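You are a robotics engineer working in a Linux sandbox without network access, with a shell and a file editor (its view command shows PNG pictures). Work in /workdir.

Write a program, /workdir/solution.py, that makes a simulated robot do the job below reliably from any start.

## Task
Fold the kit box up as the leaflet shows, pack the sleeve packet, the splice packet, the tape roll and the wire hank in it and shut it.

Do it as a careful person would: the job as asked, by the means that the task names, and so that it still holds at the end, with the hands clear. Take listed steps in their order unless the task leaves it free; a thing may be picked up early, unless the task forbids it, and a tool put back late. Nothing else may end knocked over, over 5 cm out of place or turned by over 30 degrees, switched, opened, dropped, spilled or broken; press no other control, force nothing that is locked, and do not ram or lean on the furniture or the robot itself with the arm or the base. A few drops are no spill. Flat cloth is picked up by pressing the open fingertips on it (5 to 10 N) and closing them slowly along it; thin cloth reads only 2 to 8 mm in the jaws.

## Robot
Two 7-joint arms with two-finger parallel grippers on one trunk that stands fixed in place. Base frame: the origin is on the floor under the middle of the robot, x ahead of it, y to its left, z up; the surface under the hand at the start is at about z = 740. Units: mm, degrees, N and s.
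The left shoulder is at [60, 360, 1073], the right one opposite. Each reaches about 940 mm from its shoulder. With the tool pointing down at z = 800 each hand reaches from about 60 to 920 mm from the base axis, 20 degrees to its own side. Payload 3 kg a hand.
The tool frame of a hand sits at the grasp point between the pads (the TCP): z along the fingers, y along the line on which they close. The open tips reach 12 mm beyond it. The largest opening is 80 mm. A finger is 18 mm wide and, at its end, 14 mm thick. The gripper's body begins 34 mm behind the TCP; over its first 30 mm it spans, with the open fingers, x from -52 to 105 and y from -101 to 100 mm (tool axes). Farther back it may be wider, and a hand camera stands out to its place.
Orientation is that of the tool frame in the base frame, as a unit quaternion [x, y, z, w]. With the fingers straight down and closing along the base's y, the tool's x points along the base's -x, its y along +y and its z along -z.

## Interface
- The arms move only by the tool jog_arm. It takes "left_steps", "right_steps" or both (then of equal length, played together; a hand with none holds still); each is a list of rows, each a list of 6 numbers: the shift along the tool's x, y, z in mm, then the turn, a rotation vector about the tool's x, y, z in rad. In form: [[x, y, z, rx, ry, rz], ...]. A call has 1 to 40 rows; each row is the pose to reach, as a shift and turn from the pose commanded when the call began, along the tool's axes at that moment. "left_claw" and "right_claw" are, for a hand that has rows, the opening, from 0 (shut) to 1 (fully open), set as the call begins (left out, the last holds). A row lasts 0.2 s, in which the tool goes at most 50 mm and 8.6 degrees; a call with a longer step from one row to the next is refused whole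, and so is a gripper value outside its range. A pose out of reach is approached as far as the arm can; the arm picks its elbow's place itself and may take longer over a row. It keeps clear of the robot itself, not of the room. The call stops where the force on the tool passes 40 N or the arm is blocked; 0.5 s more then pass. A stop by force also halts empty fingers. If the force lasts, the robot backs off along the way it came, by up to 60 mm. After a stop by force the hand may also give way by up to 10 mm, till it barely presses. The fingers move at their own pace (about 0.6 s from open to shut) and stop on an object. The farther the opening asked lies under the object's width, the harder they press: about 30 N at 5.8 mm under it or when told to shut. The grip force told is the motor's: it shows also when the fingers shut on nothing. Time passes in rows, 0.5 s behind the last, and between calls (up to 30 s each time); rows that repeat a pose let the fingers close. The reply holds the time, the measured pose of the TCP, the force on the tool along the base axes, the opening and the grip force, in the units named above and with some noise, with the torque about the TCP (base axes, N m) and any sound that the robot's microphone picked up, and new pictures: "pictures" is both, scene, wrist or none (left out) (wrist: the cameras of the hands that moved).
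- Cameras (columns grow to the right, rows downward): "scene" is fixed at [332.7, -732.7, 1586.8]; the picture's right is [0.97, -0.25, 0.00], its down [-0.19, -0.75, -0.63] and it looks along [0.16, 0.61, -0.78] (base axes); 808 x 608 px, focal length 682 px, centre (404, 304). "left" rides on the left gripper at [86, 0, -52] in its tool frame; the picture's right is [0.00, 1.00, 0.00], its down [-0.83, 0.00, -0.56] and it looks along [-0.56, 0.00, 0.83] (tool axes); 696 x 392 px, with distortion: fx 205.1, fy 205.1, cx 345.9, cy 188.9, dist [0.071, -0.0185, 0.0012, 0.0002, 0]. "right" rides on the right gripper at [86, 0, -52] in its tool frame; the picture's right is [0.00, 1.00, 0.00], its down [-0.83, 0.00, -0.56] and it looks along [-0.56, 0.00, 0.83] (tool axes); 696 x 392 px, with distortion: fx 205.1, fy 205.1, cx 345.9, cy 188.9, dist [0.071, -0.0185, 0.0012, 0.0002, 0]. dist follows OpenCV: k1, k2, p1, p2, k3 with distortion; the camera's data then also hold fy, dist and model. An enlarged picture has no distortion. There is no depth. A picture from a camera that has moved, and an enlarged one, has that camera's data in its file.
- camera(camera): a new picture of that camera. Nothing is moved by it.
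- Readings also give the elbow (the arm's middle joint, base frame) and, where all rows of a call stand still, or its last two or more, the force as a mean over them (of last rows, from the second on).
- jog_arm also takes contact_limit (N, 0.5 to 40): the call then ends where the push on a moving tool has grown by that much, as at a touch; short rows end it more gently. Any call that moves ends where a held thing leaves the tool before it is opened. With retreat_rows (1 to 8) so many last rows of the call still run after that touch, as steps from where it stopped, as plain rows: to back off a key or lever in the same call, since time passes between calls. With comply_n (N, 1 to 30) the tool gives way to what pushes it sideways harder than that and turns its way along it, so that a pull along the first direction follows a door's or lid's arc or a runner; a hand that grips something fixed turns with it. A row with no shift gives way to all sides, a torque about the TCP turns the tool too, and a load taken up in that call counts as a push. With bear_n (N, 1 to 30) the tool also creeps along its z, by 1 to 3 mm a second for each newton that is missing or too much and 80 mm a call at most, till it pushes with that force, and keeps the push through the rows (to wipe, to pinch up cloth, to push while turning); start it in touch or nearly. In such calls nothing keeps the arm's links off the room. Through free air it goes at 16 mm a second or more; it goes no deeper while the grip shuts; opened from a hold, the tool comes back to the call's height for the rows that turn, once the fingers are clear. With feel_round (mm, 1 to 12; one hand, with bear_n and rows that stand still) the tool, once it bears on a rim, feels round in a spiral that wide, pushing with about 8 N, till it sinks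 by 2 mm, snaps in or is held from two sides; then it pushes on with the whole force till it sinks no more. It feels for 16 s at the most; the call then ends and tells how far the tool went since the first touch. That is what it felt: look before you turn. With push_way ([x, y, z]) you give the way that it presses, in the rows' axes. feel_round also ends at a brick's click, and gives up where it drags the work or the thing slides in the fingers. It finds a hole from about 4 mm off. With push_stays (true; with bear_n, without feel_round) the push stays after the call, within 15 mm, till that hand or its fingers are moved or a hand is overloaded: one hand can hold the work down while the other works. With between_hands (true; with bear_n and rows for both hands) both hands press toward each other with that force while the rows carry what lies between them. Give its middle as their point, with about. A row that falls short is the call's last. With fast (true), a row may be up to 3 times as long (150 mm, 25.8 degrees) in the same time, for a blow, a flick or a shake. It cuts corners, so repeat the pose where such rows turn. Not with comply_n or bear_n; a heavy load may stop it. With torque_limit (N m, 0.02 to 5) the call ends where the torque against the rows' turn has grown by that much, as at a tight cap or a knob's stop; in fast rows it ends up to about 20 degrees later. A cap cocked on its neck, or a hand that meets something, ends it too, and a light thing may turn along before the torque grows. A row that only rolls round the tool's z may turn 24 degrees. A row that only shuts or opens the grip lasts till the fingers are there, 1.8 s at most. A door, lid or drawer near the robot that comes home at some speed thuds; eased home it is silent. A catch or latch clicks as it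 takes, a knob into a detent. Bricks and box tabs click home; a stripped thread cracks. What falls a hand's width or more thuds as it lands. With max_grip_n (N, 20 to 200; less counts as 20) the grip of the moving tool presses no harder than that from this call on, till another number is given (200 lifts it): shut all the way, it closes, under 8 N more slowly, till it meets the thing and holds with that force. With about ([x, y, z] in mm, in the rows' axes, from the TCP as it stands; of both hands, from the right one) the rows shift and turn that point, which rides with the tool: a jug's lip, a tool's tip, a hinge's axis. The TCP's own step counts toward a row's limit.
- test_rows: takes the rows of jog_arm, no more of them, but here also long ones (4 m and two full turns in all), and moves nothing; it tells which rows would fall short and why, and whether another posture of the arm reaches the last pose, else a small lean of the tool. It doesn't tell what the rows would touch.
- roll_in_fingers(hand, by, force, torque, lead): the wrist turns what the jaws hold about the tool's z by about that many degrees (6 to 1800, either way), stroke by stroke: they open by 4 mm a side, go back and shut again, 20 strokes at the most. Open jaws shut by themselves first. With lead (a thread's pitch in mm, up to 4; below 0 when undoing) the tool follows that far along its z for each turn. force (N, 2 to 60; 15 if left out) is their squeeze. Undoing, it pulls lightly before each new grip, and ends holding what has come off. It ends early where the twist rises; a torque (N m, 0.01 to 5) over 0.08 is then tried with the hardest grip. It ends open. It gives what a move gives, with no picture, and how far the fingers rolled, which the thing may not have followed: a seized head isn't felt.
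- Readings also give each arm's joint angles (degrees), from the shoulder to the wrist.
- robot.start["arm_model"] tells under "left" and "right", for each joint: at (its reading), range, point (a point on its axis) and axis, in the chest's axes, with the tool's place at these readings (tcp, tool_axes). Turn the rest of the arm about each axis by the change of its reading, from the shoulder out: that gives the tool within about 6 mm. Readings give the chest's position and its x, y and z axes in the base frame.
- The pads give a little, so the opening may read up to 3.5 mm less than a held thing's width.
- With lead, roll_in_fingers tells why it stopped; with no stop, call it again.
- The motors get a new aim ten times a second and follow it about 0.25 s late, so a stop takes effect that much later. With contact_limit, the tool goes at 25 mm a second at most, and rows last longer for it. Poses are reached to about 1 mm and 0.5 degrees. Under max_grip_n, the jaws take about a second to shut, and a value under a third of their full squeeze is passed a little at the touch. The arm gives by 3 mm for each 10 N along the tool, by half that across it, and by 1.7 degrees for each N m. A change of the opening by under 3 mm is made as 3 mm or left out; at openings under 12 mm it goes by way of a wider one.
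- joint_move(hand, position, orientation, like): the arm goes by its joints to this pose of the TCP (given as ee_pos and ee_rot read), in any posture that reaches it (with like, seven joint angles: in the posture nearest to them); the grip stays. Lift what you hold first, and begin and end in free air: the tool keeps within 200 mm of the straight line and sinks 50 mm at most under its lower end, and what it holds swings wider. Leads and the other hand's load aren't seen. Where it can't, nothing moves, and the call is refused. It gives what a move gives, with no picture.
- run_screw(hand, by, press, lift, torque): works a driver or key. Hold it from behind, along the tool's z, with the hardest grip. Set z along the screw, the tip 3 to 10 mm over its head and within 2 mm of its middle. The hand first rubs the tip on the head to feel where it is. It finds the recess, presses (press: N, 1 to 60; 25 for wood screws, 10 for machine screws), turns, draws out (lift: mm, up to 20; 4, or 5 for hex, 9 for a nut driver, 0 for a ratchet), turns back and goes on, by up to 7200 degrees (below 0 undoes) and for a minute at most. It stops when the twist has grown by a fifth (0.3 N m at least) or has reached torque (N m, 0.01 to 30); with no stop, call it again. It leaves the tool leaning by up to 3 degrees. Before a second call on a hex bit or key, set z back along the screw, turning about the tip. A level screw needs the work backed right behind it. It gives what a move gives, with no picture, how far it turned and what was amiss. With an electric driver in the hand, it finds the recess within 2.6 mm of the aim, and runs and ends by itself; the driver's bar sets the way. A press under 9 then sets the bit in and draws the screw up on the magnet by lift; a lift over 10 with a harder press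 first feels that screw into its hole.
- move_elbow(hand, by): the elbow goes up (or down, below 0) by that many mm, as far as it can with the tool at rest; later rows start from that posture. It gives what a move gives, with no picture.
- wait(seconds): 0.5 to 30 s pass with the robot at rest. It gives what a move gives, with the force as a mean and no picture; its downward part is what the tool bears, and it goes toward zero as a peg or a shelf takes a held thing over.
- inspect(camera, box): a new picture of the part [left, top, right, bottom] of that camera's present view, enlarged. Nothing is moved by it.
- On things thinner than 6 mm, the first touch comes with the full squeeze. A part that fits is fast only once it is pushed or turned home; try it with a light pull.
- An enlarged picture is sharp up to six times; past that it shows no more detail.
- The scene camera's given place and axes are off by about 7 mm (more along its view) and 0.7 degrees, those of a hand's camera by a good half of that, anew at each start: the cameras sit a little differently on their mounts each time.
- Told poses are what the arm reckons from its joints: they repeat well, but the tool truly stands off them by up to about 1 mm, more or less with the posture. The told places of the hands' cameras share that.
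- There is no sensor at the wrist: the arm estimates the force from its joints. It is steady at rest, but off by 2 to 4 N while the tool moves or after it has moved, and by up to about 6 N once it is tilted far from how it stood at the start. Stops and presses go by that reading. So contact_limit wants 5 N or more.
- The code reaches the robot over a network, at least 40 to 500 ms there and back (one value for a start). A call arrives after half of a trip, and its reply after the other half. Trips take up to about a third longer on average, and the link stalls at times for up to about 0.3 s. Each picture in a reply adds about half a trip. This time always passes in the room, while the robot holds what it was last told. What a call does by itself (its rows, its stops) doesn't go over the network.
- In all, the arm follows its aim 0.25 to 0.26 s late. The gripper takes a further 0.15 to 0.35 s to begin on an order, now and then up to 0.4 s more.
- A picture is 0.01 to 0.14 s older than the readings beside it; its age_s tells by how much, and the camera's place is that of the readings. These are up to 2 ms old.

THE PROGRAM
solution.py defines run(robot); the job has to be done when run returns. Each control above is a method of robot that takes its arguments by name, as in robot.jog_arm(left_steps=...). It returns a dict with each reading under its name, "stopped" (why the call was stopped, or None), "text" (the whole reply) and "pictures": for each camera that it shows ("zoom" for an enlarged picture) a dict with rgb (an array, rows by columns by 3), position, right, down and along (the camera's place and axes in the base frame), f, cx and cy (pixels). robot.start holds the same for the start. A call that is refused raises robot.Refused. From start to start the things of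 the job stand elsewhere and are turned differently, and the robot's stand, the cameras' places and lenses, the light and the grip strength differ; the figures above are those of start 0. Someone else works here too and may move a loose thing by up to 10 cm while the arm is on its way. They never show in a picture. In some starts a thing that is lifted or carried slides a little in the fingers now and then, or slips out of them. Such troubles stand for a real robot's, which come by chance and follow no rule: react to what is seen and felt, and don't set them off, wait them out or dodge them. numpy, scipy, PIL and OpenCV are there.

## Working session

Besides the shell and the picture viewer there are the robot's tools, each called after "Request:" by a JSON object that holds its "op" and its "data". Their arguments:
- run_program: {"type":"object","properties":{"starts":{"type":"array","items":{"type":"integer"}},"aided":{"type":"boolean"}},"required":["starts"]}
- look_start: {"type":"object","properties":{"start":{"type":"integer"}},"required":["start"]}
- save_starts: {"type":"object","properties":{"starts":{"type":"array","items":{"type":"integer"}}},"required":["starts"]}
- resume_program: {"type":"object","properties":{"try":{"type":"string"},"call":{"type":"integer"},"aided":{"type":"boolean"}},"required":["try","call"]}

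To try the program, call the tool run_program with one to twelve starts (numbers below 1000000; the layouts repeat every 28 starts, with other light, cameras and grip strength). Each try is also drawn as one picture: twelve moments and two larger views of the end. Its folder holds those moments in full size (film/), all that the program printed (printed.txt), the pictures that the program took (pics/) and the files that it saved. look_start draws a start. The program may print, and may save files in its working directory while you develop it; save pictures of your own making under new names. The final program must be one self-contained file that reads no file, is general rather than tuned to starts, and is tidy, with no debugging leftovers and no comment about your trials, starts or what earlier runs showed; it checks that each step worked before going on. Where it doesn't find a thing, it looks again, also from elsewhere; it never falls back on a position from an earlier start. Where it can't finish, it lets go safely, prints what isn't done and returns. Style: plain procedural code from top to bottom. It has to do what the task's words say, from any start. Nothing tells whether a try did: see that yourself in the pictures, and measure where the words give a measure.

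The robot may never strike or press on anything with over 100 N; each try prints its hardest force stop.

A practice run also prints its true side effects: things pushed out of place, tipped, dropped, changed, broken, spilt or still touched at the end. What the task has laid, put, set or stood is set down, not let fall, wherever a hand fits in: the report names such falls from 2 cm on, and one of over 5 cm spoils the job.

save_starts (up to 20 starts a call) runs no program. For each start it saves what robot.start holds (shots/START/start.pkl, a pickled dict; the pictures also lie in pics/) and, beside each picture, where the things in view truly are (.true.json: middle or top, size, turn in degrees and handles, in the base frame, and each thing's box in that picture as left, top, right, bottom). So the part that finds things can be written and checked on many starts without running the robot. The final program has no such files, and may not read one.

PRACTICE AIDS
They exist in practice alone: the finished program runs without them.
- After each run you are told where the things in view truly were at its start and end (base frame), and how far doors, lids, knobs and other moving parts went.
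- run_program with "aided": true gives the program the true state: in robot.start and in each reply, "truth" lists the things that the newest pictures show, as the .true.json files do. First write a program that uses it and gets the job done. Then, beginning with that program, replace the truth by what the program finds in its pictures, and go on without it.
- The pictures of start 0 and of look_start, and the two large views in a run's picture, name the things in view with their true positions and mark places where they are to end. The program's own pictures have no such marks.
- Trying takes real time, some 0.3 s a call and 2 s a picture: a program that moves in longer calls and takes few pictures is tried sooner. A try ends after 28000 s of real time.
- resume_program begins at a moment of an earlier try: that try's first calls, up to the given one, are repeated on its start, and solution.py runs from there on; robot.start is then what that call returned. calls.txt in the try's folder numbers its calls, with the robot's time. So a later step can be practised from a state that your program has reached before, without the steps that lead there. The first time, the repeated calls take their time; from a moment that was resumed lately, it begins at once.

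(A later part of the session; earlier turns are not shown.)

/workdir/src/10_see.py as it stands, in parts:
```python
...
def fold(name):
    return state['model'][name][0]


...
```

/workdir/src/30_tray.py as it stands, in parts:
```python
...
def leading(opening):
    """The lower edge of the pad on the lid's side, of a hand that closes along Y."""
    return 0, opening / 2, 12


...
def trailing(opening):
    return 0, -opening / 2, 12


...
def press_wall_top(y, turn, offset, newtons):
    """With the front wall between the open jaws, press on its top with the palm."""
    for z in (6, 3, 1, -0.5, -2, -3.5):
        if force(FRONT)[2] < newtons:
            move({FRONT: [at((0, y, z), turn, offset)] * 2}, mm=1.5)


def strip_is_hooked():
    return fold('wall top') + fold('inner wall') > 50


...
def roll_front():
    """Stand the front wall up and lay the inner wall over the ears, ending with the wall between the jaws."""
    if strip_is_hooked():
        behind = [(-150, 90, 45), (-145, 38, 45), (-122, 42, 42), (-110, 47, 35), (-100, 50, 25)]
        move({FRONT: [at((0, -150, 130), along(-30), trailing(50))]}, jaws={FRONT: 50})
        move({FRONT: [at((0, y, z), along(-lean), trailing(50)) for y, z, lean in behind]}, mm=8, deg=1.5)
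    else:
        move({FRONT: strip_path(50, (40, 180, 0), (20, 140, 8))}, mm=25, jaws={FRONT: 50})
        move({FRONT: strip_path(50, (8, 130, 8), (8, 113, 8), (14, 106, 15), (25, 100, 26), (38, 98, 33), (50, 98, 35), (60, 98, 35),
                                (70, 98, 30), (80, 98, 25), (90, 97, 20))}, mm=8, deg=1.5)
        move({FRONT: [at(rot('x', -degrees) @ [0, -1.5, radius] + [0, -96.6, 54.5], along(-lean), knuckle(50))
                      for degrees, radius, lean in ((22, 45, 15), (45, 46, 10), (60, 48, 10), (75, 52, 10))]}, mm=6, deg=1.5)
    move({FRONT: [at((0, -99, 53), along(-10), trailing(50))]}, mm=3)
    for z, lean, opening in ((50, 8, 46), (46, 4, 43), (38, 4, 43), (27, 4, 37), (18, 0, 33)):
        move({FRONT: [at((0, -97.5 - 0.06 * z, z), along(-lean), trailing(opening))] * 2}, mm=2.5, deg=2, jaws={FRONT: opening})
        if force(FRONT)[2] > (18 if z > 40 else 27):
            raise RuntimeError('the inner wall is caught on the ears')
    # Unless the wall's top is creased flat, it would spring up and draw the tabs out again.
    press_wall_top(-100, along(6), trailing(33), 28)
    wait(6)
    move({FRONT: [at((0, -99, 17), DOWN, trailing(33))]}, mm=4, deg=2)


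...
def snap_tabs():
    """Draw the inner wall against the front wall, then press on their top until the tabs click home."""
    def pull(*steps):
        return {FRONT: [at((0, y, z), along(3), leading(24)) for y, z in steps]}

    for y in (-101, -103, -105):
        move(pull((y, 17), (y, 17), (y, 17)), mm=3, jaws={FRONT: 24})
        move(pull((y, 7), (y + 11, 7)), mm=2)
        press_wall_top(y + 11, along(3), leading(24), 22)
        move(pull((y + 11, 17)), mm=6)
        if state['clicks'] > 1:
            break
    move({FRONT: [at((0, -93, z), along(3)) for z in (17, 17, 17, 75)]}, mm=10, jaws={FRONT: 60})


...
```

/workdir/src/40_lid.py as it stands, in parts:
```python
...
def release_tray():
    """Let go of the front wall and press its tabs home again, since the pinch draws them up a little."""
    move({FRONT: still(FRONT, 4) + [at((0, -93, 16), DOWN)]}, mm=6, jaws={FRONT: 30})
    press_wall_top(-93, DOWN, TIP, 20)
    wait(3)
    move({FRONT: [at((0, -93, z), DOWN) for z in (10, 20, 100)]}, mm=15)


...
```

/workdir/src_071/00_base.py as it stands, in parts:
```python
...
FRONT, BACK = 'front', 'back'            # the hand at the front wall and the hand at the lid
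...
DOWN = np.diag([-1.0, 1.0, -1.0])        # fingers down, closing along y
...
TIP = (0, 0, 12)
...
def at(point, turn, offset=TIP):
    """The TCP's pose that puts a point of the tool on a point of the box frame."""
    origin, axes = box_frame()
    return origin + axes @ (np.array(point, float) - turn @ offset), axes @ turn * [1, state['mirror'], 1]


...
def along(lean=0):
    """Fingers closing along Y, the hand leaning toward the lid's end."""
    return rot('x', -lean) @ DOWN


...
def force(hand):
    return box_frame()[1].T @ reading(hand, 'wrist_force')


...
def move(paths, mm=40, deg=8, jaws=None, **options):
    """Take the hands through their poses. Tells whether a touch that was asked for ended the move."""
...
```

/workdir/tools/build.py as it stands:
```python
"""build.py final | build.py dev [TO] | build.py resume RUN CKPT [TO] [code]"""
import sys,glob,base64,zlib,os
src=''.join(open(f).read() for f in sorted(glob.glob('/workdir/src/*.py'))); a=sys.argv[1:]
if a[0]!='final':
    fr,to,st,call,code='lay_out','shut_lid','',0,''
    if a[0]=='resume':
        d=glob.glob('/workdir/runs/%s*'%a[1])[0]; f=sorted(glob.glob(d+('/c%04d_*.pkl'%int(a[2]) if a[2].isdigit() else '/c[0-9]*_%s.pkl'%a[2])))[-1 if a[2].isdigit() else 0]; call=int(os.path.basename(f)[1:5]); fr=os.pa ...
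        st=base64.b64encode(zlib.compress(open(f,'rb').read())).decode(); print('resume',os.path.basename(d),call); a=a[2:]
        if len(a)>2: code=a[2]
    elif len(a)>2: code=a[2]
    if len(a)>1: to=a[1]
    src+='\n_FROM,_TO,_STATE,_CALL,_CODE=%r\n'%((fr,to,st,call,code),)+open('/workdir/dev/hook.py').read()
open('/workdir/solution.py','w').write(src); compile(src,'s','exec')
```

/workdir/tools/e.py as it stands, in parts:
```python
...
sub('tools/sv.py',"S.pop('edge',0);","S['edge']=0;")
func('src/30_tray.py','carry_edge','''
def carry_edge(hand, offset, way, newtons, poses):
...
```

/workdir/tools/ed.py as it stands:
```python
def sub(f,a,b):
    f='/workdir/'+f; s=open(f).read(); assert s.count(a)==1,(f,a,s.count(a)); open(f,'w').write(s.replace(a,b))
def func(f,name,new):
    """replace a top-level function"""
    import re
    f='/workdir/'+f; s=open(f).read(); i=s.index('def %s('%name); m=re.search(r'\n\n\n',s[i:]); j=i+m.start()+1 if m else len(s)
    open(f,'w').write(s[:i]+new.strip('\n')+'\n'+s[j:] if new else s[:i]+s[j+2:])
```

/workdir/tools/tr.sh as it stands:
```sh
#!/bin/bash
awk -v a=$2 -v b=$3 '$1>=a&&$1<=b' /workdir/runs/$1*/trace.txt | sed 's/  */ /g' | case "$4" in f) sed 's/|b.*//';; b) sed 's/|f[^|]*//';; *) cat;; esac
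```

```bash
cd /workdir && cat src/10_see.py src/20_look.py | sed -n 305,532p
```

```text
    blue = cv2.morphologyEx(blue.astype(np.uint8), cv2.MORPH_OPEN, np.ones((19, 19) if packet is None else (9, 9)))
    state['bin'] = np.minimum(cv2.distanceTransform(1 - blue, cv2.DIST_L2, 5), 200) * CELL


# ---------------------------------------------------------------- the things to pack

def solid(length, width, low, high, rounded=False):
    if rounded:
        turns = np.radians(np.arange(7.5, 360, 15))
        plan = np.c_[np.sign(np.cos(turns)) * (length - width) + width * np.cos(turns), width * np.sin(turns)] / 2
    else:
        plan = np.array(both_sides((length, -width), (length, width))) / 2
    return np.array([(x, y, z) for x, y in plan for z in (low, high)])


# In the order of packing. Each lies lengthwise along X at its spot, which leaves the fingers room.
THINGS = {
    'tape roll': dict(colour='red', length=54, width=54, spot=(49, 14), shape=solid(54, 54, 0, 19, True)),
    'splice packet': dict(colour='blue', length=70, width=48, spot=(-42, 14), shape=solid(70, 48, 0, 21)),
    'sleeve packet': dict(colour='yellow', length=100, width=40, spot=(10, -37), shape=solid(100, 40, 0, 20)),
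    'wire hank': dict(colour='wire', length=108, width=40, spot=(10, 67),
                      shape=np.r_[solid(103, 31, 4, 16, True), solid(22, 40, 2, 19)])}
BEARINGS = np.array(cos_sin(np.arange(0, 360, 15)))


def patches(view, colour):
    """The outlines of the patches of one colour that lie on the table or on the card."""
    if colour == 'wire':
        # The wire is a stronger green than the table and has a white band, unlike the floor and the table's edge.
        green = view['table'] & (view['from_edge'] > 3)
        excess = green * (view['vivid'] - np.percentile(np.r_[view['vivid'][green], 0], 40))
        seen = excess > 0.38
        white = view['white'] & (view['from_edge'] > 14) & grown(seen, 41)
        band = white & ~view['table']
        masks = [seen | white, (excess > 0.7) | band | seen & grown(band, 13)]
    else:
        # A highlight bleaches the colour, so its pale shades, and whatever is neither table nor box, are tried as well.
        seen = view[colour]
        other = ~view['table'] & (view['light'] > 70) & ~grown(shadow(view, panel_frames()), 9)
        pale = view['hue'] @ dict(red=(1, 0.3), yellow=(0.5, -1), blue=(-0.5, 1))[colour] > 0.17
        masks = [seen, seen | other & pale, seen | other & (pale | (view['light'] > 250)), seen | other]
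    for mask in masks:
        _, labels, stats, _ = cv2.connectedComponentsWithStats(grown(mask, 4).astype(np.uint8))
        for label in np.flatnonzero(stats[1:, cv2.CC_STAT_AREA] > 120) + 1:
            patch = labels == label
            banded = colour != 'wire' or 0.04 < view['white'][patch].mean() < 0.6
            if banded and seen[patch].mean() > 0.03 and (view['table'] | view['card'])[grown(patch, 15) & ~patch].mean() > 0.3:
                yield cv2.convexHull(np.argwhere(patch & mask)[:, ::-1].astype(np.float32))[:, 0]


def sightings(view, name):
    """Each place (x, y, turn) where the thing's shape fits a patch of its colour, after the misfit in mm."""
    thing = THINGS[name]
    for outline in patches(view, thing['colour']):
        (x, y), (length, width), yaw = cv2.minAreaRect(on_table(view, outline, 12)[:, :2].astype(np.float32))
        if not (state['edge'] - 20 < x < state['edge'] + 650 and abs(y) < 800 and 0.6 < max(length, width) / thing['length'] < 2):
            continue

        def misfit(guess):
            # The last unknown is how far the camera sits off along its view.
            middle = [guess[0], guess[1], TABLE + ground(guess)] + guess[3] * view['axes'][:, 2]
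            pixels = project(view, thing['shape'] @ rot('z', guess[2]).T + middle)[0]
            return np.r_[(pixels @ BEARINGS).max(0) - (outline @ BEARINGS).max(0), 0.7 * guess[3]]

        fit = min((least_squares(misfit, [x, y, start, 0], max_nfev=20) for start in (yaw, yaw + 90)), key=lambda f: f.cost)
        distance = np.linalg.norm(view['position'] - [x, y, TABLE])
        error = np.sqrt(np.mean(fit.fun ** 2)) * distance / view['lens'][0, 0]
        if error < 3 + distance / 200:
            yield error + distance / 150, fit.x[:3]


def find_thing(views, name):
    found = [sighting for view in views for sighting in sightings(view, name)]
    if found:
        state['things'][name] = min(found, key=lambda sighting: sighting[0])[1]
    return bool(found)


def local(points, place):
    """Points of the base frame as seen from a place (x, y, turn) on the table."""
    return (points - [place[0], place[1], TABLE]) @ rot('z', place[2])


def ground(place):
    """The height of what a thing at this place lies on: the table or the card."""
    x, y, _ = local(np.array([place[0], place[1], TABLE]), state['model']['place'])
    return 3 if abs(x) < 92 and -97 < y * state['mirror'] < 333 else 0


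# ---------------------------------------------------------------- looking

def posed(x, y, height, yaw=0):
    """A pose of the base frame with the fingertips that high over the table."""
    return np.array([x, y, TABLE + height + 12]), rot('z', yaw) @ DOWN


def overview(turn):
    """Pictures of the whole table, from other places at each turn."""
    views = []
    for x, y, height, yaw in ((375 + 50 * turn, 270 - 30 * turn, 350, 0), (560 - 40 * turn, 460, 320, 80)):
        move({'left': [posed(x, y, height, -yaw)] * 2, 'right': [posed(x, -y, height, yaw)] * 2}, jaws={'left': 80, 'right': 80})
        views += [snapshot(side) for side in SIDES]
    return views


def survey():
    """Find the blank, the table's edge, the leaflet, the bin and the things."""
    for turn in range(3):
        views = overview(turn)
        for view in views[:2]:
            balance(view)
        views = [view_of(view['side'], view['picture']) for view in views]
        if find_blank(views) and find_edge(views) and find_leaflet(views):
            views = [view_of(view['side'], view['picture']) for view in views]
            for name in THINGS:
                find_thing(views, name)
            find_bin(views)
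            if len(state['things']) == len(THINGS) or turn == 2:
                return
    raise RuntimeError('the blank, the table or the leaflet was not found')


LOW = {FRONT: (-130, 150), BACK: (190, 150)}
HIGH = {FRONT: (-170, 300), BACK: (300, 300)}


def look(*scans, spots=LOW, either=({},)):
    """Measure where the box lies and how far the folds named in the scans stand, and in the best of the rival scans.

    A hand that has no spot to look from is holding the box in its place."""
    def cover():
        return np.subtract(*overlap(views))

    def settle(start, rival):
        expect(start)
        for reaches in ((30, 16, 8), (8, 4, 3)):
            for choices in (rival, *scans):
                scan(choices, cover)
            agree = fit_box(views, free, reaches)
        card, table = overlap(views)
        return dict(score=card - 3 * table + 6 * agree, agree=agree / len(views), stray=table / (card + 1), parts=parts())

    def parts():
        return {name: model[name] for name in free}

    def best_of(fits):
        return max(fits, key=lambda fit: fit['score'])

    model, loose = state['model'], len(spots) > 1
    free = {'place': (20, 20, 5) if loose else (2, 1, 0.5), **{name: 2.8 for choices in (*either, *scans) for name in choices}}
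    before = parts()
    for again in range(3):
        move({hand: [at((0, y, height + 30 * again), across(hand))] * 2 for hand, (y, height) in spots.items()}, jaws=dict.fromkeys(spots, 80))
        sync(*spots)
        views = [snapshot(hand) for hand in spots]
        best = best_of(settle(before, rival) for rival in either)
        for start in (before, best['parts']):
            if loose and (best['agree'] < 105 or best['stray'] > 0.01):
                # The box may have been moved.
                expect(start)
                for step in (30, 10):
                    scan({'place': [model['place'] + np.multiply(shift, (step, step, step / 3))
                                    for shift in itertools.product(range(-3, 4), range(-3, 4), range(-2, 3))]}, cover)
                moved = parts()
                best = best_of([best] + [settle(moved, rival) for rival in either])
        good = best['agree'] > 25 and best['stray'] < 0.04 + 0.01 * again
        expect(best['parts'] if good else before)
        if good:
            return views
    raise RuntimeError('the box does not look as it should')


def spread_elbow(side):
    """Bring an arm into a plain posture with its elbow a little outward, clear of the other arm."""
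    (x, y, _), turn = aim(side)
    inward = np.degrees(np.arctan2(360 - OUTWARD[side] * y, x - 60))
    if abs(reading(side, 'joint angles')[2] - 30) > 8:
        with contextlib.suppress(state['robot'].Refused):
            state['reply'] = state['robot'].joint_move(
                hand=side, position=reading(side, 'ee_pos').tolist(), orientation=reading(side, 'ee_rot').tolist(),
                like=[float(inward - 35), 0, 35, 135, 0, 50, float(inward + OUTWARD[side] * yaw_of(turn))])
            sync(side)


def spread_elbows():
    move({hand: [at((0, y, height), across(hand))] for hand, (y, height) in HIGH.items()})
    for side in SIDES:
        spread_elbow(side)


def calibrate():
    """Learn how the hands' cameras sit on their mounts, from the flat blank seen with the hands turned."""
    views = []
    for x, apart, height, yaw in ((-50, 150, 110, -40), (-20, 140, 210, 0), (0, 130, 130, 85)):
        move({hand: [at((x, 70 + e * apart, height), rot('z', -e * yaw) @ DOWN)] * 3 for hand, e in END.items()}, jaws={FRONT: 80, BACK: 80})
        views += [snapshot(hand) for hand in END]
    mount = (5, 5, 6, 0.5, 0.5, 0.5, 0.2)
    fit_box(views, {'place': (20, 20, 5), 'left': mount, 'right': mount}, (16, 8, 4, 3))
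    if min(len(match_outline(view, 1)) for view in views) < 40:
        raise RuntimeError('the pictures of the blank do not agree')


# ---------------------------------------------------------------- picking and placing

def hand_points(opening):
    """Corners of the fingers, the gripper's body, its camera and the wrist, in the tool frame."""
    blocks = [((-9, 9), (opening / 2, opening / 2 + FINGER), (0, 12)), ((-9, 9), (-opening / 2, -opening / 2 - FINGER), (0, 12)),
              ((-25, 25), (-101, -50, 0, 50, 101), (-34, -105)), ((70, 108), (-15, 15), (-37, -75)),
              ((-52,), (-15, 15), (-42, -80)), ((-40, 40), (-88, 45), (-110, -145)), ((-65, 65), (-65, 65), (-170, -290))]
    return np.array([(x, y, z) for xs, ys, zs in blocks for x in xs for y in ys for z in zs], float)


def is_free(points, name):
    """Whether these points keep off the leaflet, the bin, the box and the other things."""
    x, y, z = local(points, state['leaflet']).T
    hits = (abs(y) < 225) & (z < 280) & (x > 0.7 * z - 15)
    hits |= (sample(state['bin'], ((points[:, :2] - PLAN[0, 0]) / CELL).clip(0, np.array(PLAN.shape[:2]) - 1)[None, :, ::-1])[0] < 15) & (z < 150)
    if fold('front wall') > 45:
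        x, y, z = local(points, state['model']['place']).T
        y = y * state['mirror']
        between_walls = (abs(x) < 83) & ((y > -85) & (y < 89) | (y > 103) & (y < 325))
        hits |= (abs(x) < 100) & (y > -105) & (y < 365) & (z < 57) & ~between_walls
    for other, place in state['things'].items():
        x, y, z = local(points, place).T
        hits |= (other != name) & (abs(x) < THINGS[other]['length'] / 2 + 5) & (abs(y) < THINGS[other]['width'] / 2 + 5) & (z < 26)
    return not hits.any()
```

```bash
cd /workdir && cp -r src src_076 && cd tools && python - <<'E'
from ed import *
f='src/30_tray.py'
sub(f,"""    return fold('wall top') + fold('inner wall') > 50
""","""    return fold('wall top') + fold('inner wall') > 35
""")
sub(f,"""        behind = [(-150, 90, 45), (-145, 38, 45), (-122, 42, 42), (-110, 47, 35), (-100, 50, 25)]
        move({FRONT: [at((0, -150, 130), along(-30), trailing(50))]}, jaws={FRONT: 50})
""","""        behind = [(-210, 45, 30), (-165, 40, 42), (-145, 38, 45), (-122, 42, 42), (-110, 47, 35), (-100, 50, 25)]
        move({FRONT: [at((0, -210, 130), along(-30), trailing(50))]}, jaws={FRONT: 50})
""")
sub(f,"""    move({FRONT: [at((0, -99, 53), along(-10), trailing(50))]}, mm=3)
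    for z, lean, opening in ((50, 8, 46), (46, 4, 43), (38, 4, 43), (27, 4, 37), (18, 0, 33)):
        move({FRONT: [at((0, -97.5 - 0.06 * z, z), along(-lean), trailing(opening))] * 2}, mm=2.5, deg=2, jaws={FRONT: opening})
""","""    move({FRONT: [at((0, -99, 54), along(-10), trailing(50))]}, mm=3)
    # Pushed past upright, the front wall levers the ears under the inner wall, so it is drawn back first.
    for y, z, lean, opening in ((-107, 55, 10, 50), (-104, 50, 8, 46), (-101.5, 46, 4, 43), (-100, 38, 4, 43), (-99, 27, 4, 37), (-98.6, 18, 0, 33)):
        move({FRONT: [at((0, y, z), along(-lean), trailing(opening))] * 2}, mm=2.5, deg=2, jaws={FRONT: opening})
""")
E
cd .. && python tools/build.py resume 076_start194 246 lock_front
```

```text
resume 076_start194 246
```

Request:
{"op": "resume_program", "data": {"try": "076_start194", "call": 246, "aided": true}}

```text
start 194: the program ran to its end; ended at 654 s after 88 calls; force stops 4, the hardest at 44 N; side effects: wj box front is still touched; wj box inner is still touched; picture: runs/077_start194/film.png
truly, at the start (base frame, mm): kit box middle [490.0, -22.0, 741.0], turned 12.0 degrees; sleeve packet middle [551.0, -308.0, 750.0], turned -59.0 degrees; kit box inside top [490.0, -20.0, 743.0], turned 12.0 degrees; splice packet middle [692.0, -336.0, 750.0], turned 64.0 degrees; tape roll middle [728.0, 259.0, 749.0], turned 144.0 degrees; wire hank middle [694.0, 444.0, 750.0], turned -65.0 degrees; kit box right lid wing middle [543.0, 240.0, 741.0], turned to 0.0 degrees (shut 90.0, open 0.0); kit box inner wall middle [529.0, -200.0, 741.0], turned to 0.0 degrees (shut 90.0, open 0.0); kit box wall top middle [523.0, -171.0, 741.0], turned to -0.0 degrees (shut 90.0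, open 0.0); kit box lid middle [439.0, 214.0, 741.0], turned to 0.0 degrees (shut 90.0, open 0.0); kit box front wall middle [517.0, -142.0, 741.0], turned to -0.0 degrees (shut 90.0, open 0.0); kit box left front ear middle [401.0, -167.0, 741.0], turned to -0.0 degrees (shut 90.0, open 0.0); kit box right back ear middle [579.0, 123.0, 741.0], turned to 0.0 degrees (shut 90.0, open 0.0); kit box back wall middle [464.0, 99.0, 741.0], turned to -0.0 degrees (shut 90.0, open 0.0); kit box lid flap middle [414.0, 325.0, 741.0], turned to 0.0 degrees (shut 90.0, open 0.0); kit box left lid wing middle [333.0, 194.0, 741.0], turned to 0.0 degrees (shut 90.0, open 0.0)
truly, at the end (base frame, mm): kit box middle [507.0, -29.0, 742.0], turned 0.0 degrees; sleeve packet middle [558.0, -440.0, 750.0], turned 0.0 degrees; kit box inside top [507.0, -27.0, 743.0], turned 0.0 degrees; splice packet middle [692.0, -336.0, 750.0], turned 64.0 degrees; tape roll middle [728.0, 259.0, 749.0], turned 144.0 degrees; kit box wall top middle [506.0, -122.0, 794.0], turned to 91.1 degrees (shut 90.0, open 0.0); kit box inner wall middle [506.0, -119.0, 768.0], turned to 89.3 degrees (shut 90.0, open 0.0); kit box front wall middle [506.0, -125.0, 768.0], turned to 89.5 degrees (shut 90.0, open 0.0); kit box left front ear middle [444.0, -122.0, 768.0], turned to 89.6 degrees (shut 90.0, open 0.0); kit box right front ear middle [569.0, -122.0, 768.0], turned to 89.6 degrees (shut 90.0, open 0.0); kit box left side middle [415.0, -28.0, 768.0], turned to 89.4 degrees (shut 90.0, open 0.0); kit box right side middle [599.0, -29.0, 768.0], turned to 89.4 degrees (shut 90.0, open 0.0); kit box lid middle [508.0, 213.0, 742.0], turned to 0.1 degrees (shut 90.0, open 0.0); kit box back wall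 middle [508.0, 95.0, 742.0], turned to -0.2 degrees (shut 90.0, open 0.0); kit box right back ear middle [570.0, 66.0, 769.0], turned to 86.3 degrees (shut 90.0, open 0.0); kit box left back ear middle [445.0, 66.0, 769.0], turned to 88.7 degrees (shut 90.0, open 0.0)
truly, parts that move: kit box right lid wing turns from 90 (shut) to 0 (open) degrees: 0 at the start, 0 to 2.5 on the way, 1.3 at the end; kit box inner wall turns from 90 (shut) to 0 (open) degrees: 0 at the start, 0 to 108.5 on the way, 89.3 at the end; kit box wall top turns from 90 (shut) to 0 (open) degrees: -0 at the start, -0.1 to 97.4 on the way, 91.1 at the end; kit box lid turns from 90 (shut) to 0 (open) degrees: 0 at the start, 0 to 1.1 on the way, 0.1 at the end; kit box front wall turns from 90 (shut) to 0 (open) degrees: -0 at the start, -3.2 to 92.3 on the way, 89.5 at the end; kit box left front ear turns from 90 (shut) to 0 (open) degrees: -0 at the start, -10.4 to 151.2 on the way, 89.6 at the end; kit box right back ear turns from 90 (shut) to 0 (open) degrees: 0 at the start, -5.7 to 147.7 on the way, 86.3 at the end; kit box back wall turns from 90 (shut) to 0 (open) degrees: -0 at the start, -1 to 8.7 on the way, -0.2 at the end
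```

```bash
cd /workdir; python tools/sm.py 077;  bash tools/tr.sh 077_start194 253 325 f | cut -c1-130 | grep -v "press d\|hold_down\|look"
```

```text
077_start194 
  !!260 roll_front ('the inner wall is caught on the ears') Ls=86 Lf=100 Rf=104 Lb=89 Rb=87 F=90 T=67 I=26 Lw=1 Rw=1  |f [0.5 -77.2 55.1] F[-9 -2 35] w43.4 |b [1.1 174.7 5.0] F[-3 1 19] w79.8
  ; 
  !!277 roll_front ('the inner wall is caught on the ears') Lf=94 Rf=94 F=88 T=68 I=27  |f [0.1 -78.4 55.0] F[-13 -2 36] w43.8 |b [0.6 175.4 5.3] F[-1 3 18] w80.1
  ; <279 STOP row 6 (right hand): passed its limit at 42 N (the r>; <280 STOP row 4 (right hand): passed its limit at 44 N (the r>; <281 STOP row 4 (right hand): passed its limit at 43 N (the r>; <282 STOP row 2 (right hand): passed its limit at 40 N (the r>; <300 STOP row 6 (right hand): the held thing left the tool; t>; rf:Ls=90 Rs=90 Rf=90 F=89 T=96 I=56  tilt2; <310 STOP row 2 (right hand): the held thing left the tool; t>; <319 SOUND heard: click, click>; st:Rs=88 T=91 I=88; gt:w9.4 I=89; #334
253 493 roll_front F=78 T=6 I=5 B=2 d[1 -2 -0] tilt2 |f [-0.0 -146.8 82.3] F[-2 -2 -3] w50.0 
254 494 roll_front Rf=89 F=86 d[1 -2 -0] |f [0.0 -135.9 84.4] F[0 -1 1] w50.0 
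255 498 roll_front Lf=112 Rf=106 F=92 T=60 I=13 B=-0 d[1 -2 -0] |f [0.2 -87.1 64.4] F[-1 -4 1] w49.3 
256 500 roll_front Rf=107 I=20 d[1 -2 -0] |f [0.6 -75.8 61.0] F[-1 -7 4] w49.3 
257 501 roll_front Lf=95 Rf=98 F=86 T=65 I=19 d[1 -2 -0] |f [0.3 -81.7 62.2] F[-1 2 3] w50.4 
258 503 roll_front I=27 d[1 -2 -0] |f [0.5 -80.0 57.9] F[-1 1 9] w46.9 
259 504 roll_front Lf=98 Rf=102 F=89 T=67 d[1 -2 -0] |f [0.4 -78.8 55.6] F[-3 -1 17] w43.8 
260 506 roll_front Ls=86 Lf=100 Rf=104 F=90 d[1 -2 -0] |f [0.5 -77.2 55.1] F[-9 -2 35] w43.4 
261 507 let_go d[1 -2 -0] |f [0.5 -77.2 55.1] F[-9 -2 35] w43.4 
262 511 free_hand Rs=86 I=26 d[2 -2 -0] |f [0.6 -77.0 55.1] F[-10 -2 36] w43.4 
263 516 free_hand Lf=89 Rf=87 F=51 T=38 I=12 d[-0 12 -0] |f [-0.3 -115.5 138.4] F[-1 0 0] w63.0 
271 530 roll_front d[1 -2 -0] |f [0.0 -189.2 143.2] F[-1 2 -1] w50.0 
272 538 roll_front Lf=96 Rf=98 F=91 T=54 I=17 d[1 -2 -0] |f [-0.1 -78.4 61.0] F[-1 -3 0] w49.7 
273 540 roll_front Lf=98 T=60 I=22 d[1 -2 -0] |f [-0.3 -75.0 59.8] F[0 -2 0] w49.7 
274 541 roll_front Lf=89 Rf=89 F=84 T=66 d[1 -2 -0] |f [-0.4 -82.5 60.2] F[-2 2 2] w50.0 
275 543 roll_front I=28 d[1 -2 -0] |f [-0.1 -81.8 57.0] F[-2 0 9] w46.2 
276 544 roll_front Lf=92 Rf=92 F=87 T=68 d[1 -2 -0] |f [0.2 -80.3 55.3] F[-6 -1 17] w43.8 
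277 546 roll_front Lf=94 Rf=94 F=88 d[1 -2 -0] |f [0.1 -78.4 55.0] F[-13 -2 36] w43.8 
278 547 let_go d[1 -2 -0] |f [0.1 -78.3 55.0] F[-13 -2 36] w43.8 
279 549 free_hand I=26 d[2 -2 -0] |f [0.2 -78.5 55.2] F[-1 -1 1] w43.4 
280 550 free_hand T=69 I=24 d[3 -1 -0] |f [1.7 -76.9 56.0] F[-4 0 5] w43.4 
281 552 free_hand d[2 -1 -0] |f [2.1 -76.7 55.9] F[-1 0 2] w43.4 
282 552 free_hand Lf=93 Rf=93 F=87 d[2 0 -0] |f [2.2 -77.5 56.9] F[-1 1 3] w43.4 
283 556 free_hand Lf=89 Rf=87 F=51 T=40 I=13 d[2 36 -0] |f [1.3 -112.2 137.3] F[-1 0 -1] w63.3 
284 559 free_hand d[2 36 -0] |f [1.5 -112.3 137.0] F[-1 0 -1] w63.3 
292 574 roll_front d[1 -1 0] |f [-0.7 -188.3 143.1] F[-1 0 0] w50.0 
293 582 roll_front Lf=96 Rf=98 F=91 T=54 I=18 d[1 -1 0] |f [0.3 -78.2 60.9] F[0 -2 -1] w50.0 
294 583 roll_front Ls=84 Lf=98 Rf=99 T=60 I=23 d[1 -1 0] |f [0.4 -75.2 59.1] F[0 -3 1] w49.7 
295 585 roll_front Lf=89 Rf=89 F=84 T=65 d[1 -1 0] |f [0.0 -82.6 60.7] F[-1 1 2] w50.0 
296 586 roll_front T=66 I=28 d[1 -1 0] |f [0.0 -82.0 57.0] F[-2 -1 9] w46.5 
297 588 roll_front Ls=86 Lf=92 Rf=92 F=87 T=68 I=37 d[1 -1 0] |f [0.1 -79.9 49.1] F[-1 0 4] w43.4 
298 590 roll_front Ls=88 Rs=88 Lf=94 Rf=94 F=90 T=80 I=35 d[1 -1 0] |f [0.4 -79.1 40.5] F[0 1 2] w43.4 
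299 592 roll_front Ls=90 Rs=90 Lf=92 Rf=92 T=96 d[1 -1 0] |f [0.2 -81.5 29.5] F[0 -1 5] w35.7 
300 594 roll_front I=48 d[1 -1 0] |f [0.3 -83.6 20.5] F[1 0 0] w33.2 
301 596 roll_front Rf=90 T=97 d[1 -1 0] |f [0.5 -82.8 19.7] F[-2 -5 6] w33.9 
302 599 press_wall_top Lf=91 I=57 d[1 -1 0] |f [1.8 -84.7 8.0] F[-3 -5 9] w33.6 
303 600 press_wall_top d[1 -1 0] |f [1.9 -84.8 8.0] F[-3 -6 16] w33.6 
304 601 press_wall_top d[1 -1 0] |f [1.9 -84.8 7.9] F[-5 -8 22] w33.6 
305 602 press_wall_top d[1 -1 0] |f [2.0 -84.8 7.9] F[-6 -9 27] w33.6 
306 603 press_wall_top d[1 -1 0] |f [2.0 -84.8 7.9] F[-7 -9 30] w33.6 
307 610 roll_front d[1 -1 0] |f [2.1 -84.7 7.9] F[-7 -9 30] w33.6 
308 612 roll_front Lf=90 Rf=90 F=89 T=96 I=56 B=2 d[1 -1 0] tilt2 |f [1.3 -82.8 16.9] F[2 -1 0] w33.6 
309 613 fold_front d[-0 -1 0] tilt2 |f [0.4 -82.2 16.5] F[-2 1 0] w33.2 
310 614 squeeze_front I=63 d[-0 1 0] tilt2 |f [0.8 -84.9 15.3] F[-3 1 -1] w25.9 
311 615 squeeze_front d[-1 -0 0] tilt2 |f [-0.1 -85.5 16.1] F[-2 1 -2] w25.9 
312 617 squeeze_front T=90 I=72 d[-1 -2 0] tilt2 |f [0.2 -88.3 16.4] F[-3 0 0] w22.8 
313 618 squeeze_front Rs=89 T=89 I=65 d[-1 -9 0] |f [0.4 -93.4 17.7] F[-1 0 -1] w33.2 
314 620 pinch F=90 T=72 I=108 d[-1 2 0] |f [-0.1 -92.4 19.4] F[-1 0 1] w10.5 
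318 628 snap_tabs T=76 I=104 B=-1 L=1 d[-0 -3 -1] |f [-0.5 -106.1 18.5] F[-2 16 -4] w26.6 
319 631 snap_tabs Lf=91 Rf=91 T=81 I=98 B=-0 L=0 d[-0 -3 -1] |f [0.9 -102.5 11.2] F[-3 -2 7] w24.1 
320 632 press_wall_top d[-0 -3 -1] |f [0.9 -102.5 11.2] F[-3 -2 6] w24.1 
321 633 press_wall_top T=83 I=96 d[-0 -3 -1] |f [0.9 -102.2 10.9] F[-5 -4 14] w24.1 
322 634 press_wall_top T=89 I=90 d[-0 -3 -1] |f [1.0 -101.8 10.0] F[-6 -5 19] w24.1 
323 636 press_wall_top T=90 I=89 d[-0 -3 -1] |f [1.0 -101.6 9.8] F[-8 -5 22] w24.1 
324 637 press_wall_top d[-0 -3 0] |f [1.0 -101.6 9.7] F[-8 -4 24] w24.1 
325 638 snap_tabs Lf=90 Rf=90 T=91 I=88 d[-0 -3 0] |f [-0.6 -102.3 17.7] F[-1 -1 -1] w24.1 
```

```bash
cd /workdir && cd tools && python - <<'E'
from ed import *
f='src/30_tray.py'
sub(f,"(60, 48, 10), (75, 52, 10))","(60, 48, 12), (75, 52, 15))")
sub(f,"at((0, -99, 54), along(-10), trailing(50))","at((0, -98.5, 47.5), along(-18), trailing(50))")
sub(f,"((-107, 55, 10, 50), (-104, 50, 8, 46), (-101.5, 46, 4, 43),","((-105, 46.5, 20, 50), (-103.5, 45, 14, 46), (-102, 43, 8, 43),")
sub(f,"if force(FRONT)[2] > (18 if z > 40 else 27):","if force(FRONT)[2] > 22:")
E
cd .. && python tools/build.py resume 076_start194 246 lock_front
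```

```text
resume 076_start194 246
```

Request:
{"op": "resume_program", "data": {"try": "076_start194", "call": 246, "aided": true}}

```text
start 194: the program ran to its end; ended at 568 s after 49 calls; force stops 0; side effects: wj box front is still touched; wj box inner is still touched; picture: runs/078_start194/film.png
truly, at the start (base frame, mm): kit box middle [490.0, -22.0, 741.0], turned 12.0 degrees; sleeve packet middle [551.0, -308.0, 750.0], turned -59.0 degrees; kit box inside top [490.0, -20.0, 743.0], turned 12.0 degrees; splice packet middle [692.0, -336.0, 750.0], turned 64.0 degrees; tape roll middle [728.0, 259.0, 749.0], turned 144.0 degrees; wire hank middle [694.0, 444.0, 750.0], turned -65.0 degrees; kit box right lid wing middle [543.0, 240.0, 741.0], turned to 0.0 degrees (shut 90.0, open 0.0); kit box inner wall middle [529.0, -200.0, 741.0], turned to 0.0 degrees (shut 90.0, open 0.0); kit box wall top middle [523.0, -171.0, 741.0], turned to -0.0 degrees (shut 90.0, open 0.0); kit box lid middle [439.0, 214.0, 741.0], turned to 0.0 degrees (shut 90.0, open 0.0); kit box front wall middle [517.0, -142.0, 741.0], turned to -0.0 degrees (shut 90.0, open 0.0); kit box left front ear middle [401.0, -167.0, 741.0], turned to -0.0 degrees (shut 90.0, open 0.0); kit box right back ear middle [579.0, 123.0, 741.0], turned to 0.0 degrees (shut 90.0, open 0.0); kit box back wall middle [464.0, 99.0, 741.0], turned to -0.0 degrees (shut 90.0, open 0.0); kit box lid flap middle [414.0, 325.0, 741.0], turned to 0.0 degrees (shut 90.0, open 0.0); kit box left lid wing middle [333.0, 194.0, 741.0], turned to 0.0 degrees (shut 90.0, open 0.0)
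truly, at the end (base frame, mm): kit box middle [508.0, -80.0, 742.0], turned 0.0 degrees; sleeve packet middle [558.0, -440.0, 750.0], turned 0.0 degrees; kit box inside top [508.0, -79.0, 743.0], turned 0.0 degrees; splice packet middle [692.0, -336.0, 750.0], turned 64.0 degrees; tape roll middle [728.0, 259.0, 749.0], turned 144.0 degrees; wire hank middle [694.0, 444.0, 750.0], turned -65.0 degrees; kit box wall top middle [509.0, -174.0, 795.0], turned to 90.9 degrees (shut 90.0, open 0.0); kit box inner wall middle [509.0, -171.0, 768.0], turned to 89.6 degrees (shut 90.0, open 0.0); kit box front wall middle [509.0, -177.0, 768.0], turned to 89.5 degrees (shut 90.0, open 0.0); kit box left front ear middle [446.0, -174.0, 768.0], turned to 89.6 degrees (shut 90.0, open 0.0); kit box right front ear middle [571.0, -174.0, 768.0], turned to 89.6 degrees (shut 90.0, open 0.0); kit box left side middle [416.0, -81.0, 768.0], turned to 89.4 degrees (shut 90.0, open 0.0); kit box right side middle [600.0, -80.0, 768.0], turned to 89.4 degrees (shut 90.0, open 0.0); kit box lid middle [507.0, 161.0, 741.0], turned to 0.1 degrees (shut 90.0, open 0.0); kit box back wall middle [508.0, 43.0, 742.0], turned to -0.1 degrees (shut 90.0, open 0.0); kit box left back ear middle [445.0, 13.0, 768.0], turned to 88.8 degrees (shut 90.0, open 0.0)
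truly, parts that move: kit box right lid wing turns from 90 (shut) to 0 (open) degrees: 0 at the start, 0 to 1.3 on the way, 1.3 at the end; kit box inner wall turns from 90 (shut) to 0 (open) degrees: 0 at the start, 0 to 108.3 on the way, 89.6 at the end; kit box wall top turns from 90 (shut) to 0 (open) degrees: -0 at the start, -0 to 97.7 on the way, 90.9 at the end; kit box lid turns from 90 (shut) to 0 (open) degrees: 0 at the start, 0 to 1.1 on the way, 0.1 at the end; kit box front wall turns from 90 (shut) to 0 (open) degrees: -0 at the start, -0 to 92.3 on the way, 89.5 at the end; kit box left front ear turns from 90 (shut) to 0 (open) degrees: -0 at the start, -0 to 112.8 on the way, 89.6 at the end; kit box right back ear turns from 90 (shut) to 0 (open) degrees: 0 at the start, 0 to 86.8 on the way, 86.4 at the end; kit box back wall turns from 90 (shut) to 0 (open) degrees: -0 at the start, -1.1 to 2 on the way, -0.1 at the end
```

```bash
cd /workdir; python tools/sm.py 078;  bash tools/tr.sh 078_start194 253 285 f | cut -c1-130 | grep -v "press d\|hold_down\|look"
```

```text
078_start194 <262 STOP row 6 (right hand): the held thing left the tool; t>; rf:Ls=90 Rs=90 Lf=90 Rf=90 Lb=89 Rb=87 F=89 T=96 I=56  tilt2; <271 STOP row 3 (right hand): the held thing left the tool; t>; <281 SOUND heard: click, click>; st:T=91 I=88; gt:w9.4 I=90; #295
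253 493 roll_front F=77 T=6 I=5 B=2 d[1 -1 1] |f [-0.2 -147.3 81.8] F[0 -2 -3] w50.0 
254 494 roll_front Rf=89 F=85 d[1 -1 1] |f [-0.3 -135.8 84.6] F[-2 -2 1] w50.0 
255 498 roll_front Lf=112 Rf=106 F=92 T=60 I=12 B=-0 d[2 -1 1] |f [0.3 -86.3 61.2] F[-2 -3 0] w49.7 
256 499 roll_front Rf=107 I=18 d[2 -1 1] |f [0.6 -76.7 57.9] F[0 -4 4] w50.0 
257 501 roll_front Lf=97 Rf=101 F=87 T=66 I=16 d[2 -1 1] |f [0.3 -80.9 57.6] F[-2 1 4] w50.4 
258 502 roll_front T=68 I=24 d[2 -1 1] |f [0.5 -80.0 53.4] F[0 1 5] w46.9 
259 504 roll_front Ls=87 Lf=98 Rf=102 F=89 T=72 I=28 d[2 -1 1] |f [0.4 -79.2 49.6] F[0 2 6] w43.4 
260 505 roll_front Ls=89 Rs=90 Lf=99 F=91 T=74 I=36 d[2 -1 1] |f [0.7 -78.4 43.2] F[-3 -1 4] w42.7 
261 507 roll_front Lf=93 Rf=93 T=93 d[2 -1 1] |f [0.8 -81.1 31.5] F[-1 -4 5] w37.1 
262 510 roll_front Ls=90 Lf=92 Rf=92 T=97 I=47 d[2 -1 1] |f [1.1 -83.2 21.3] F[-1 0 0] w32.9 
263 511 roll_front d[2 -1 1] |f [0.9 -83.0 20.7] F[-2 -3 6] w33.2 
264 514 press_wall_top Rf=91 I=57 d[2 -1 1] |f [0.9 -84.9 8.2] F[-1 -7 9] w33.2 
265 516 press_wall_top d[2 -1 1] |f [0.9 -84.9 8.2] F[-3 -8 17] w33.2 
266 517 press_wall_top d[2 -1 1] |f [1.0 -84.9 8.1] F[-5 -9 22] w33.2 
267 518 press_wall_top d[2 -1 1] |f [1.0 -84.9 8.1] F[-6 -10 25] w33.2 
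268 519 press_wall_top d[2 -1 1] |f [1.1 -85.0 8.1] F[-7 -10 30] w33.2 
269 526 roll_front d[2 -1 1] |f [1.2 -84.9 8.1] F[-7 -10 30] w33.2 
270 528 roll_front Lf=90 Rf=90 F=89 T=96 I=56 B=2 d[2 -1 1] tilt2 |f [1.0 -83.0 16.7] F[2 -2 -1] w33.2 
271 529 fold_front d[1 -0 1] tilt2 |f [-0.0 -81.7 16.3] F[0 1 -2] w32.9 
272 530 fold_front d[1 -1 1] tilt2 |f [-0.2 -82.8 17.0] F[0 1 -2] w32.9 
273 531 squeeze_front I=63 d[1 -0 1] tilt2 |f [0.2 -85.4 15.9] F[-2 1 -1] w25.9 
274 532 squeeze_front T=90 I=72 d[1 -2 1] tilt2 |f [0.4 -89.2 16.2] F[-3 1 0] w23.1 
275 533 squeeze_front Ls=89 I=64 d[1 -8 -0] |f [0.1 -92.6 18.5] F[-2 0 0] w33.2 
276 536 pinch F=90 T=72 I=108 d[1 2 1] |f [0.6 -92.8 19.1] F[-1 0 2] w10.5 
278 539 press T=73 d[2 2 1] |f [0.7 -92.5 18.9] F[0 -2 2] w10.5 
279 540 press I=107 d[2 2 1] |f [0.6 -92.5 19.1] F[-1 -3 2] w10.5 
280 543 snap_tabs T=76 I=104 B=-1 L=1 d[2 -4 -0] |f [-0.5 -106.7 18.5] F[-2 16 -2] w26.6 
281 546 snap_tabs Lf=91 Rf=91 T=81 I=98 B=-0 L=0 d[2 -3 -0] |f [0.6 -103.2 11.3] F[-1 -2 7] w24.5 
282 547 press_wall_top d[2 -3 -0] |f [0.6 -103.2 11.2] F[-2 -3 9] w24.5 
283 548 press_wall_top T=85 I=94 d[2 -3 -0] |f [0.7 -102.6 10.8] F[-4 -5 16] w24.5 
284 550 press_wall_top T=89 I=90 d[2 -3 -0] |f [0.8 -102.3 9.9] F[-5 -4 22] w24.5 
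285 551 press_wall_top T=91 I=89 d[2 -3 -0] |f [0.9 -102.3 9.7] F[-6 -4 24] w24.5 
```

```bash
cd /workdir && cd tools && python - <<'E'
from ed import *
f='src/30_tray.py'
sub(f,"((-105, 46.5, 20, 50), (-103.5, 45, 14, 46), (-102, 43, 8, 43), (-100, 38, 4, 43),","((-108, 47, 20, 50), (-106, 45, 14, 46), (-104, 43, 8, 43), (-101, 38, 4, 43),")
sub(f,"press_wall_top(y + 11, along(3), leading(24), 22)","press_wall_top(y + 11, along(3), leading(24), 26)")
sub('src/40_lid.py',"press_wall_top(-93, DOWN, TIP, 20)","press_wall_top(-93, DOWN, TIP, 26)")
E
cd .. && grep -n "108, 47" src/30_tray.py; python tools/build.py resume 076_start169 250 lock_front
```

```text
208:    for y, z, lean, opening in ((-108, 47, 20, 50), (-106, 45, 14, 46), (-104, 43, 8, 43), (-101, 38, 4, 43), (-99, 27, 4, 37), (-98.6, 18, 0, 33)):
resume 076_start169 250
```

Request:
{"op": "resume_program", "data": {"try": "076_start169", "call": 250, "aided": true}}

```text
start 169: the program ran to its end; ended at 584 s after 68 calls; force stops 0; side effects: wj box front is still touched; wj box inner is still touched; picture: runs/079_start169/film.png
truly, at the start (base frame, mm): kit box middle [559.0, 43.0, 741.0], turned 174.0 degrees; sleeve packet middle [747.0, -366.0, 750.0], turned 81.0 degrees; kit box inside top [559.0, 41.0, 743.0], turned 174.0 degrees; splice packet middle [531.0, -458.0, 750.0], turned -159.0 degrees; tape roll middle [604.0, 347.0, 749.0], turned -108.0 degrees; wire hank middle [592.0, 471.0, 750.0], turned 151.0 degrees; kit box lid middle [533.0, -197.0, 741.0], turned to 0.0 degrees (shut 90.0, open 0.0); kit box lid flap middle [521.0, -310.0, 741.0], turned to 0.0 degrees (shut 90.0, open 0.0); kit box right lid wing middle [426.0, -189.0, 741.0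], turned to 0.0 degrees (shut 90.0, open 0.0); kit box left lid wing middle [640.0, -212.0, 741.0], turned to 0.0 degrees (shut 90.0, open 0.0); kit box inner wall middle [579.0, 224.0, 741.0], turned to -0.0 degrees (shut 90.0, open 0.0); kit box back wall middle [546.0, -80.0, 741.0], turned to -0.0 degrees (shut 90.0, open 0.0); kit box wall top middle [575.0, 195.0, 741.0], turned to -0.0 degrees (shut 90.0, open 0.0); kit box front wall middle [572.0, 165.0, 741.0], turned to -0.0 degrees (shut 90.0, open 0.0); kit box left front ear middle [690.0, 152.0, 741.0], turned to -0.0 degrees (shut 90.0, open 0.0); kit box right back ear middle [429.0, -66.0, 741.0], turned to 0.0 degrees (shut 90.0, open 0.0)
truly, at the end (base frame, mm): kit box middle [541.0, 75.0, 742.0], turned 179.0 degrees; sleeve packet middle [747.0, -366.0, 750.0], turned 81.0 degrees; kit box inside top [541.0, 74.0, 743.0], turned 179.0 degrees; splice packet middle [531.0, -458.0, 750.0], turned -159.0 degrees; tape roll middle [670.0, 366.0, 749.0], turned -106.0 degrees; wire hank middle [592.0, 471.0, 750.0], turned 151.0 degrees; kit box wall top middle [543.0, 169.0, 794.0], turned to 91.3 degrees (shut 90.0, open 0.0); kit box inner wall middle [543.0, 166.0, 768.0], turned to 89.1 degrees (shut 90.0, open 0.0); kit box front wall middle [543.0, 172.0, 768.0], turned to 89.6 degrees (shut 90.0, open 0.0); kit box right front ear middle [481.0, 170.0, 768.0], turned to 89.6 degrees (shut 90.0, open 0.0); kit box left front ear middle [605.0, 167.0, 768.0], turned to 89.6 degrees (shut 90.0, open 0.0); kit box right side middle [449.0, 78.0, 768.0], turned to 89.4 degrees (shut 90.0, open 0.0); kit box left side middle [632.0, 73.0, 768.0], turned to 89.4 degrees (shut 90.0, open 0.0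); kit box lid middle [535.0, -166.0, 742.0], turned to -0.0 degrees (shut 90.0, open 0.0); kit box back wall middle [538.0, -48.0, 742.0], turned to 0.0 degrees (shut 90.0, open 0.0); kit box right back ear middle [476.0, -17.0, 768.0], turned to 89.1 degrees (shut 90.0, open 0.0)
truly, parts that move: kit box lid turns from 90 (shut) to 0 (open) degrees: 0 at the start, 0 to 1.2 on the way, -0 at the end; kit box lid flap turns from 90 (shut) to 0 (open) degrees: 0 at the start, 0 to 0 on the way, 0 at the end; kit box right lid wing turns from 90 (shut) to 0 (open) degrees: 0 at the start, 0 to 1.4 on the way, 1.3 at the end; kit box left lid wing turns from 90 (shut) to 0 (open) degrees: 0 at the start, 0 to 2.6 on the way, 1.3 at the end; kit box inner wall turns from 90 (shut) to 0 (open) degrees: -0 at the start, -0 to 108.5 on the way, 89.1 at the end; kit box back wall turns from 90 (shut) to 0 (open) degrees: -0 at the start, -1.1 to 8.6 on the way, 0 at the end; kit box wall top turns from 90 (shut) to 0 (open) degrees: -0 at the start, -0.1 to 97 on the way, 91.3 at the end; kit box front wall turns from 90 (shut) to 0 (open) degrees: -0 at the start, -4.2 to 93.4 on the way, 89.6 at the end
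```

```bash
cd /workdir; ls runs | tail -2; python tools/sm.py 079;  bash tools/tr.sh 079_start169 256 292 f | cut -c1-130 | grep -v "press d\|hold_down\|look"
```

```text
078_start194
079_start169
079_start169 
  !!265 roll_front ('the inner wall is caught on the ears') Ls=90 Lf=111 Rf=113 Lb=86 Rb=90 F=91 T=75 I=25 Lw=1 Rw=1  |f [1.9 -79.9 49.1] F[-6 -6 24] w42.5 |b [1.1 174.7 5.2] F[-5 1 20] w79.9
  ; rf:Rs=90 Lf=90 F=89 T=96 I=58  tilt2; <293 STOP row 2 (left hand): the held thing left the tool; th>; <302 SOUND heard: click, click>; st:T=91 I=88; gt:w9.6 Ls=89 I=89; #318
257 466 roll_front d[1 1 -0] |f [-0.5 -267.9 40.8] F[-1 -1 0] w49.9 
258 475 roll_front F=76 T=6 I=5 B=1 d[2 1 -0] |f [-0.0 -147.4 81.3] F[0 -3 0] w49.9 
259 476 roll_front Lf=88 F=84 d[2 1 -0] |f [-0.2 -136.5 83.9] F[0 -2 0] w49.9 
260 479 roll_front Lf=115 Rf=117 F=93 T=60 I=11 B=-0 d[2 1 -0] |f [0.7 -86.2 60.4] F[0 -4 4] w49.7 
261 481 roll_front T=64 d[2 1 -0] |f [1.0 -76.2 57.8] F[-1 -5 6] w49.7 
262 483 roll_front Lf=108 Rf=109 F=90 T=66 d[2 1 -0] |f [0.4 -83.9 57.1] F[-1 2 4] w50.4 
263 484 roll_front Lf=112 Rf=114 F=92 T=69 I=14 d[2 1 -0] |f [1.0 -82.0 54.8] F[-1 2 12] w47.3 
264 485 roll_front T=81 d[2 1 -0] |f [1.1 -80.9 50.3] F[-4 2 9] w43.7 
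265 487 roll_front Ls=90 Lf=111 T=75 I=25 d[2 1 -0] |f [1.9 -79.9 49.1] F[-6 -6 24] w42.5 
266 488 let_go I=27 d[2 1 -0] |f [2.0 -79.8 48.0] F[-5 -5 21] w42.7 
267 492 free_hand Ls=92 Rs=92 Lf=110 Rf=111 I=30 d[2 1 -0] |f [2.2 -79.0 46.6] F[-4 -4 17] w43.0 
268 496 free_hand Lf=87 Rf=89 F=51 T=42 I=13 d[-0 -6 1] |f [-1.1 -115.8 137.5] F[-2 2 0] w63.1 
276 510 roll_front d[1 1 1] |f [-0.4 -188.6 143.1] F[-1 2 0] w49.9 
277 518 roll_front Lf=95 Rf=95 F=88 T=56 I=19 d[1 1 1] |f [-0.8 -77.5 60.9] F[1 -1 2] w49.9 
278 520 roll_front Lf=97 Rf=97 F=91 I=26 d[1 1 1] |f [-0.3 -74.9 56.5] F[1 -1 4] w50.2 
279 521 roll_front Lf=88 Rf=88 F=84 T=64 I=24 d[1 1 1] |f [-0.8 -84.2 56.8] F[2 2 2] w50.2 
280 523 roll_front T=68 I=29 d[1 1 1] |f [-0.7 -83.6 52.4] F[1 1 6] w46.6 
281 524 roll_front Lf=90 Rf=90 F=85 T=74 I=32 d[1 1 1] |f [-0.6 -82.1 48.3] F[0 1 6] w42.7 
282 526 roll_front Rs=88 Lf=92 Rf=92 F=89 T=84 I=31 d[1 1 1] |f [-1.2 -79.9 40.7] F[2 0 5] w42.7 
283 528 roll_front Rs=90 T=97 I=33 d[1 1 1] |f [-1.1 -80.1 30.2] F[0 1 6] w36.7 
284 529 roll_front Lf=91 Rf=91 I=50 d[1 1 1] |f [-0.9 -81.7 18.4] F[-1 2 4] w33.6 
285 532 press_wall_top Lf=90 I=60 d[1 1 1] |f [-0.1 -84.4 8.2] F[-2 -3 12] w31.4 
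286 533 press_wall_top F=90 d[1 1 1] |f [-0.0 -84.2 8.2] F[-5 -5 20] w31.7 
287 534 press_wall_top d[2 1 1] |f [0.1 -84.1 8.1] F[-7 -5 24] w31.7 
288 536 press_wall_top d[2 1 1] |f [0.1 -84.1 8.1] F[-9 -4 26] w31.7 
289 536 press_wall_top d[2 1 1] |f [0.2 -84.1 8.1] F[-10 -7 32] w31.7 
290 543 roll_front d[2 1 1] |f [0.4 -84.0 8.1] F[-10 -7 32] w31.9 
291 545 roll_front Rf=90 F=89 T=96 I=58 B=1 d[1 1 1] tilt2 |f [-0.7 -82.6 17.1] F[0 1 -1] w31.2 
292 546 fold_front d[2 1 1] tilt2 |f [-0.5 -82.8 17.0] F[-1 0 -1] w31.4 
```

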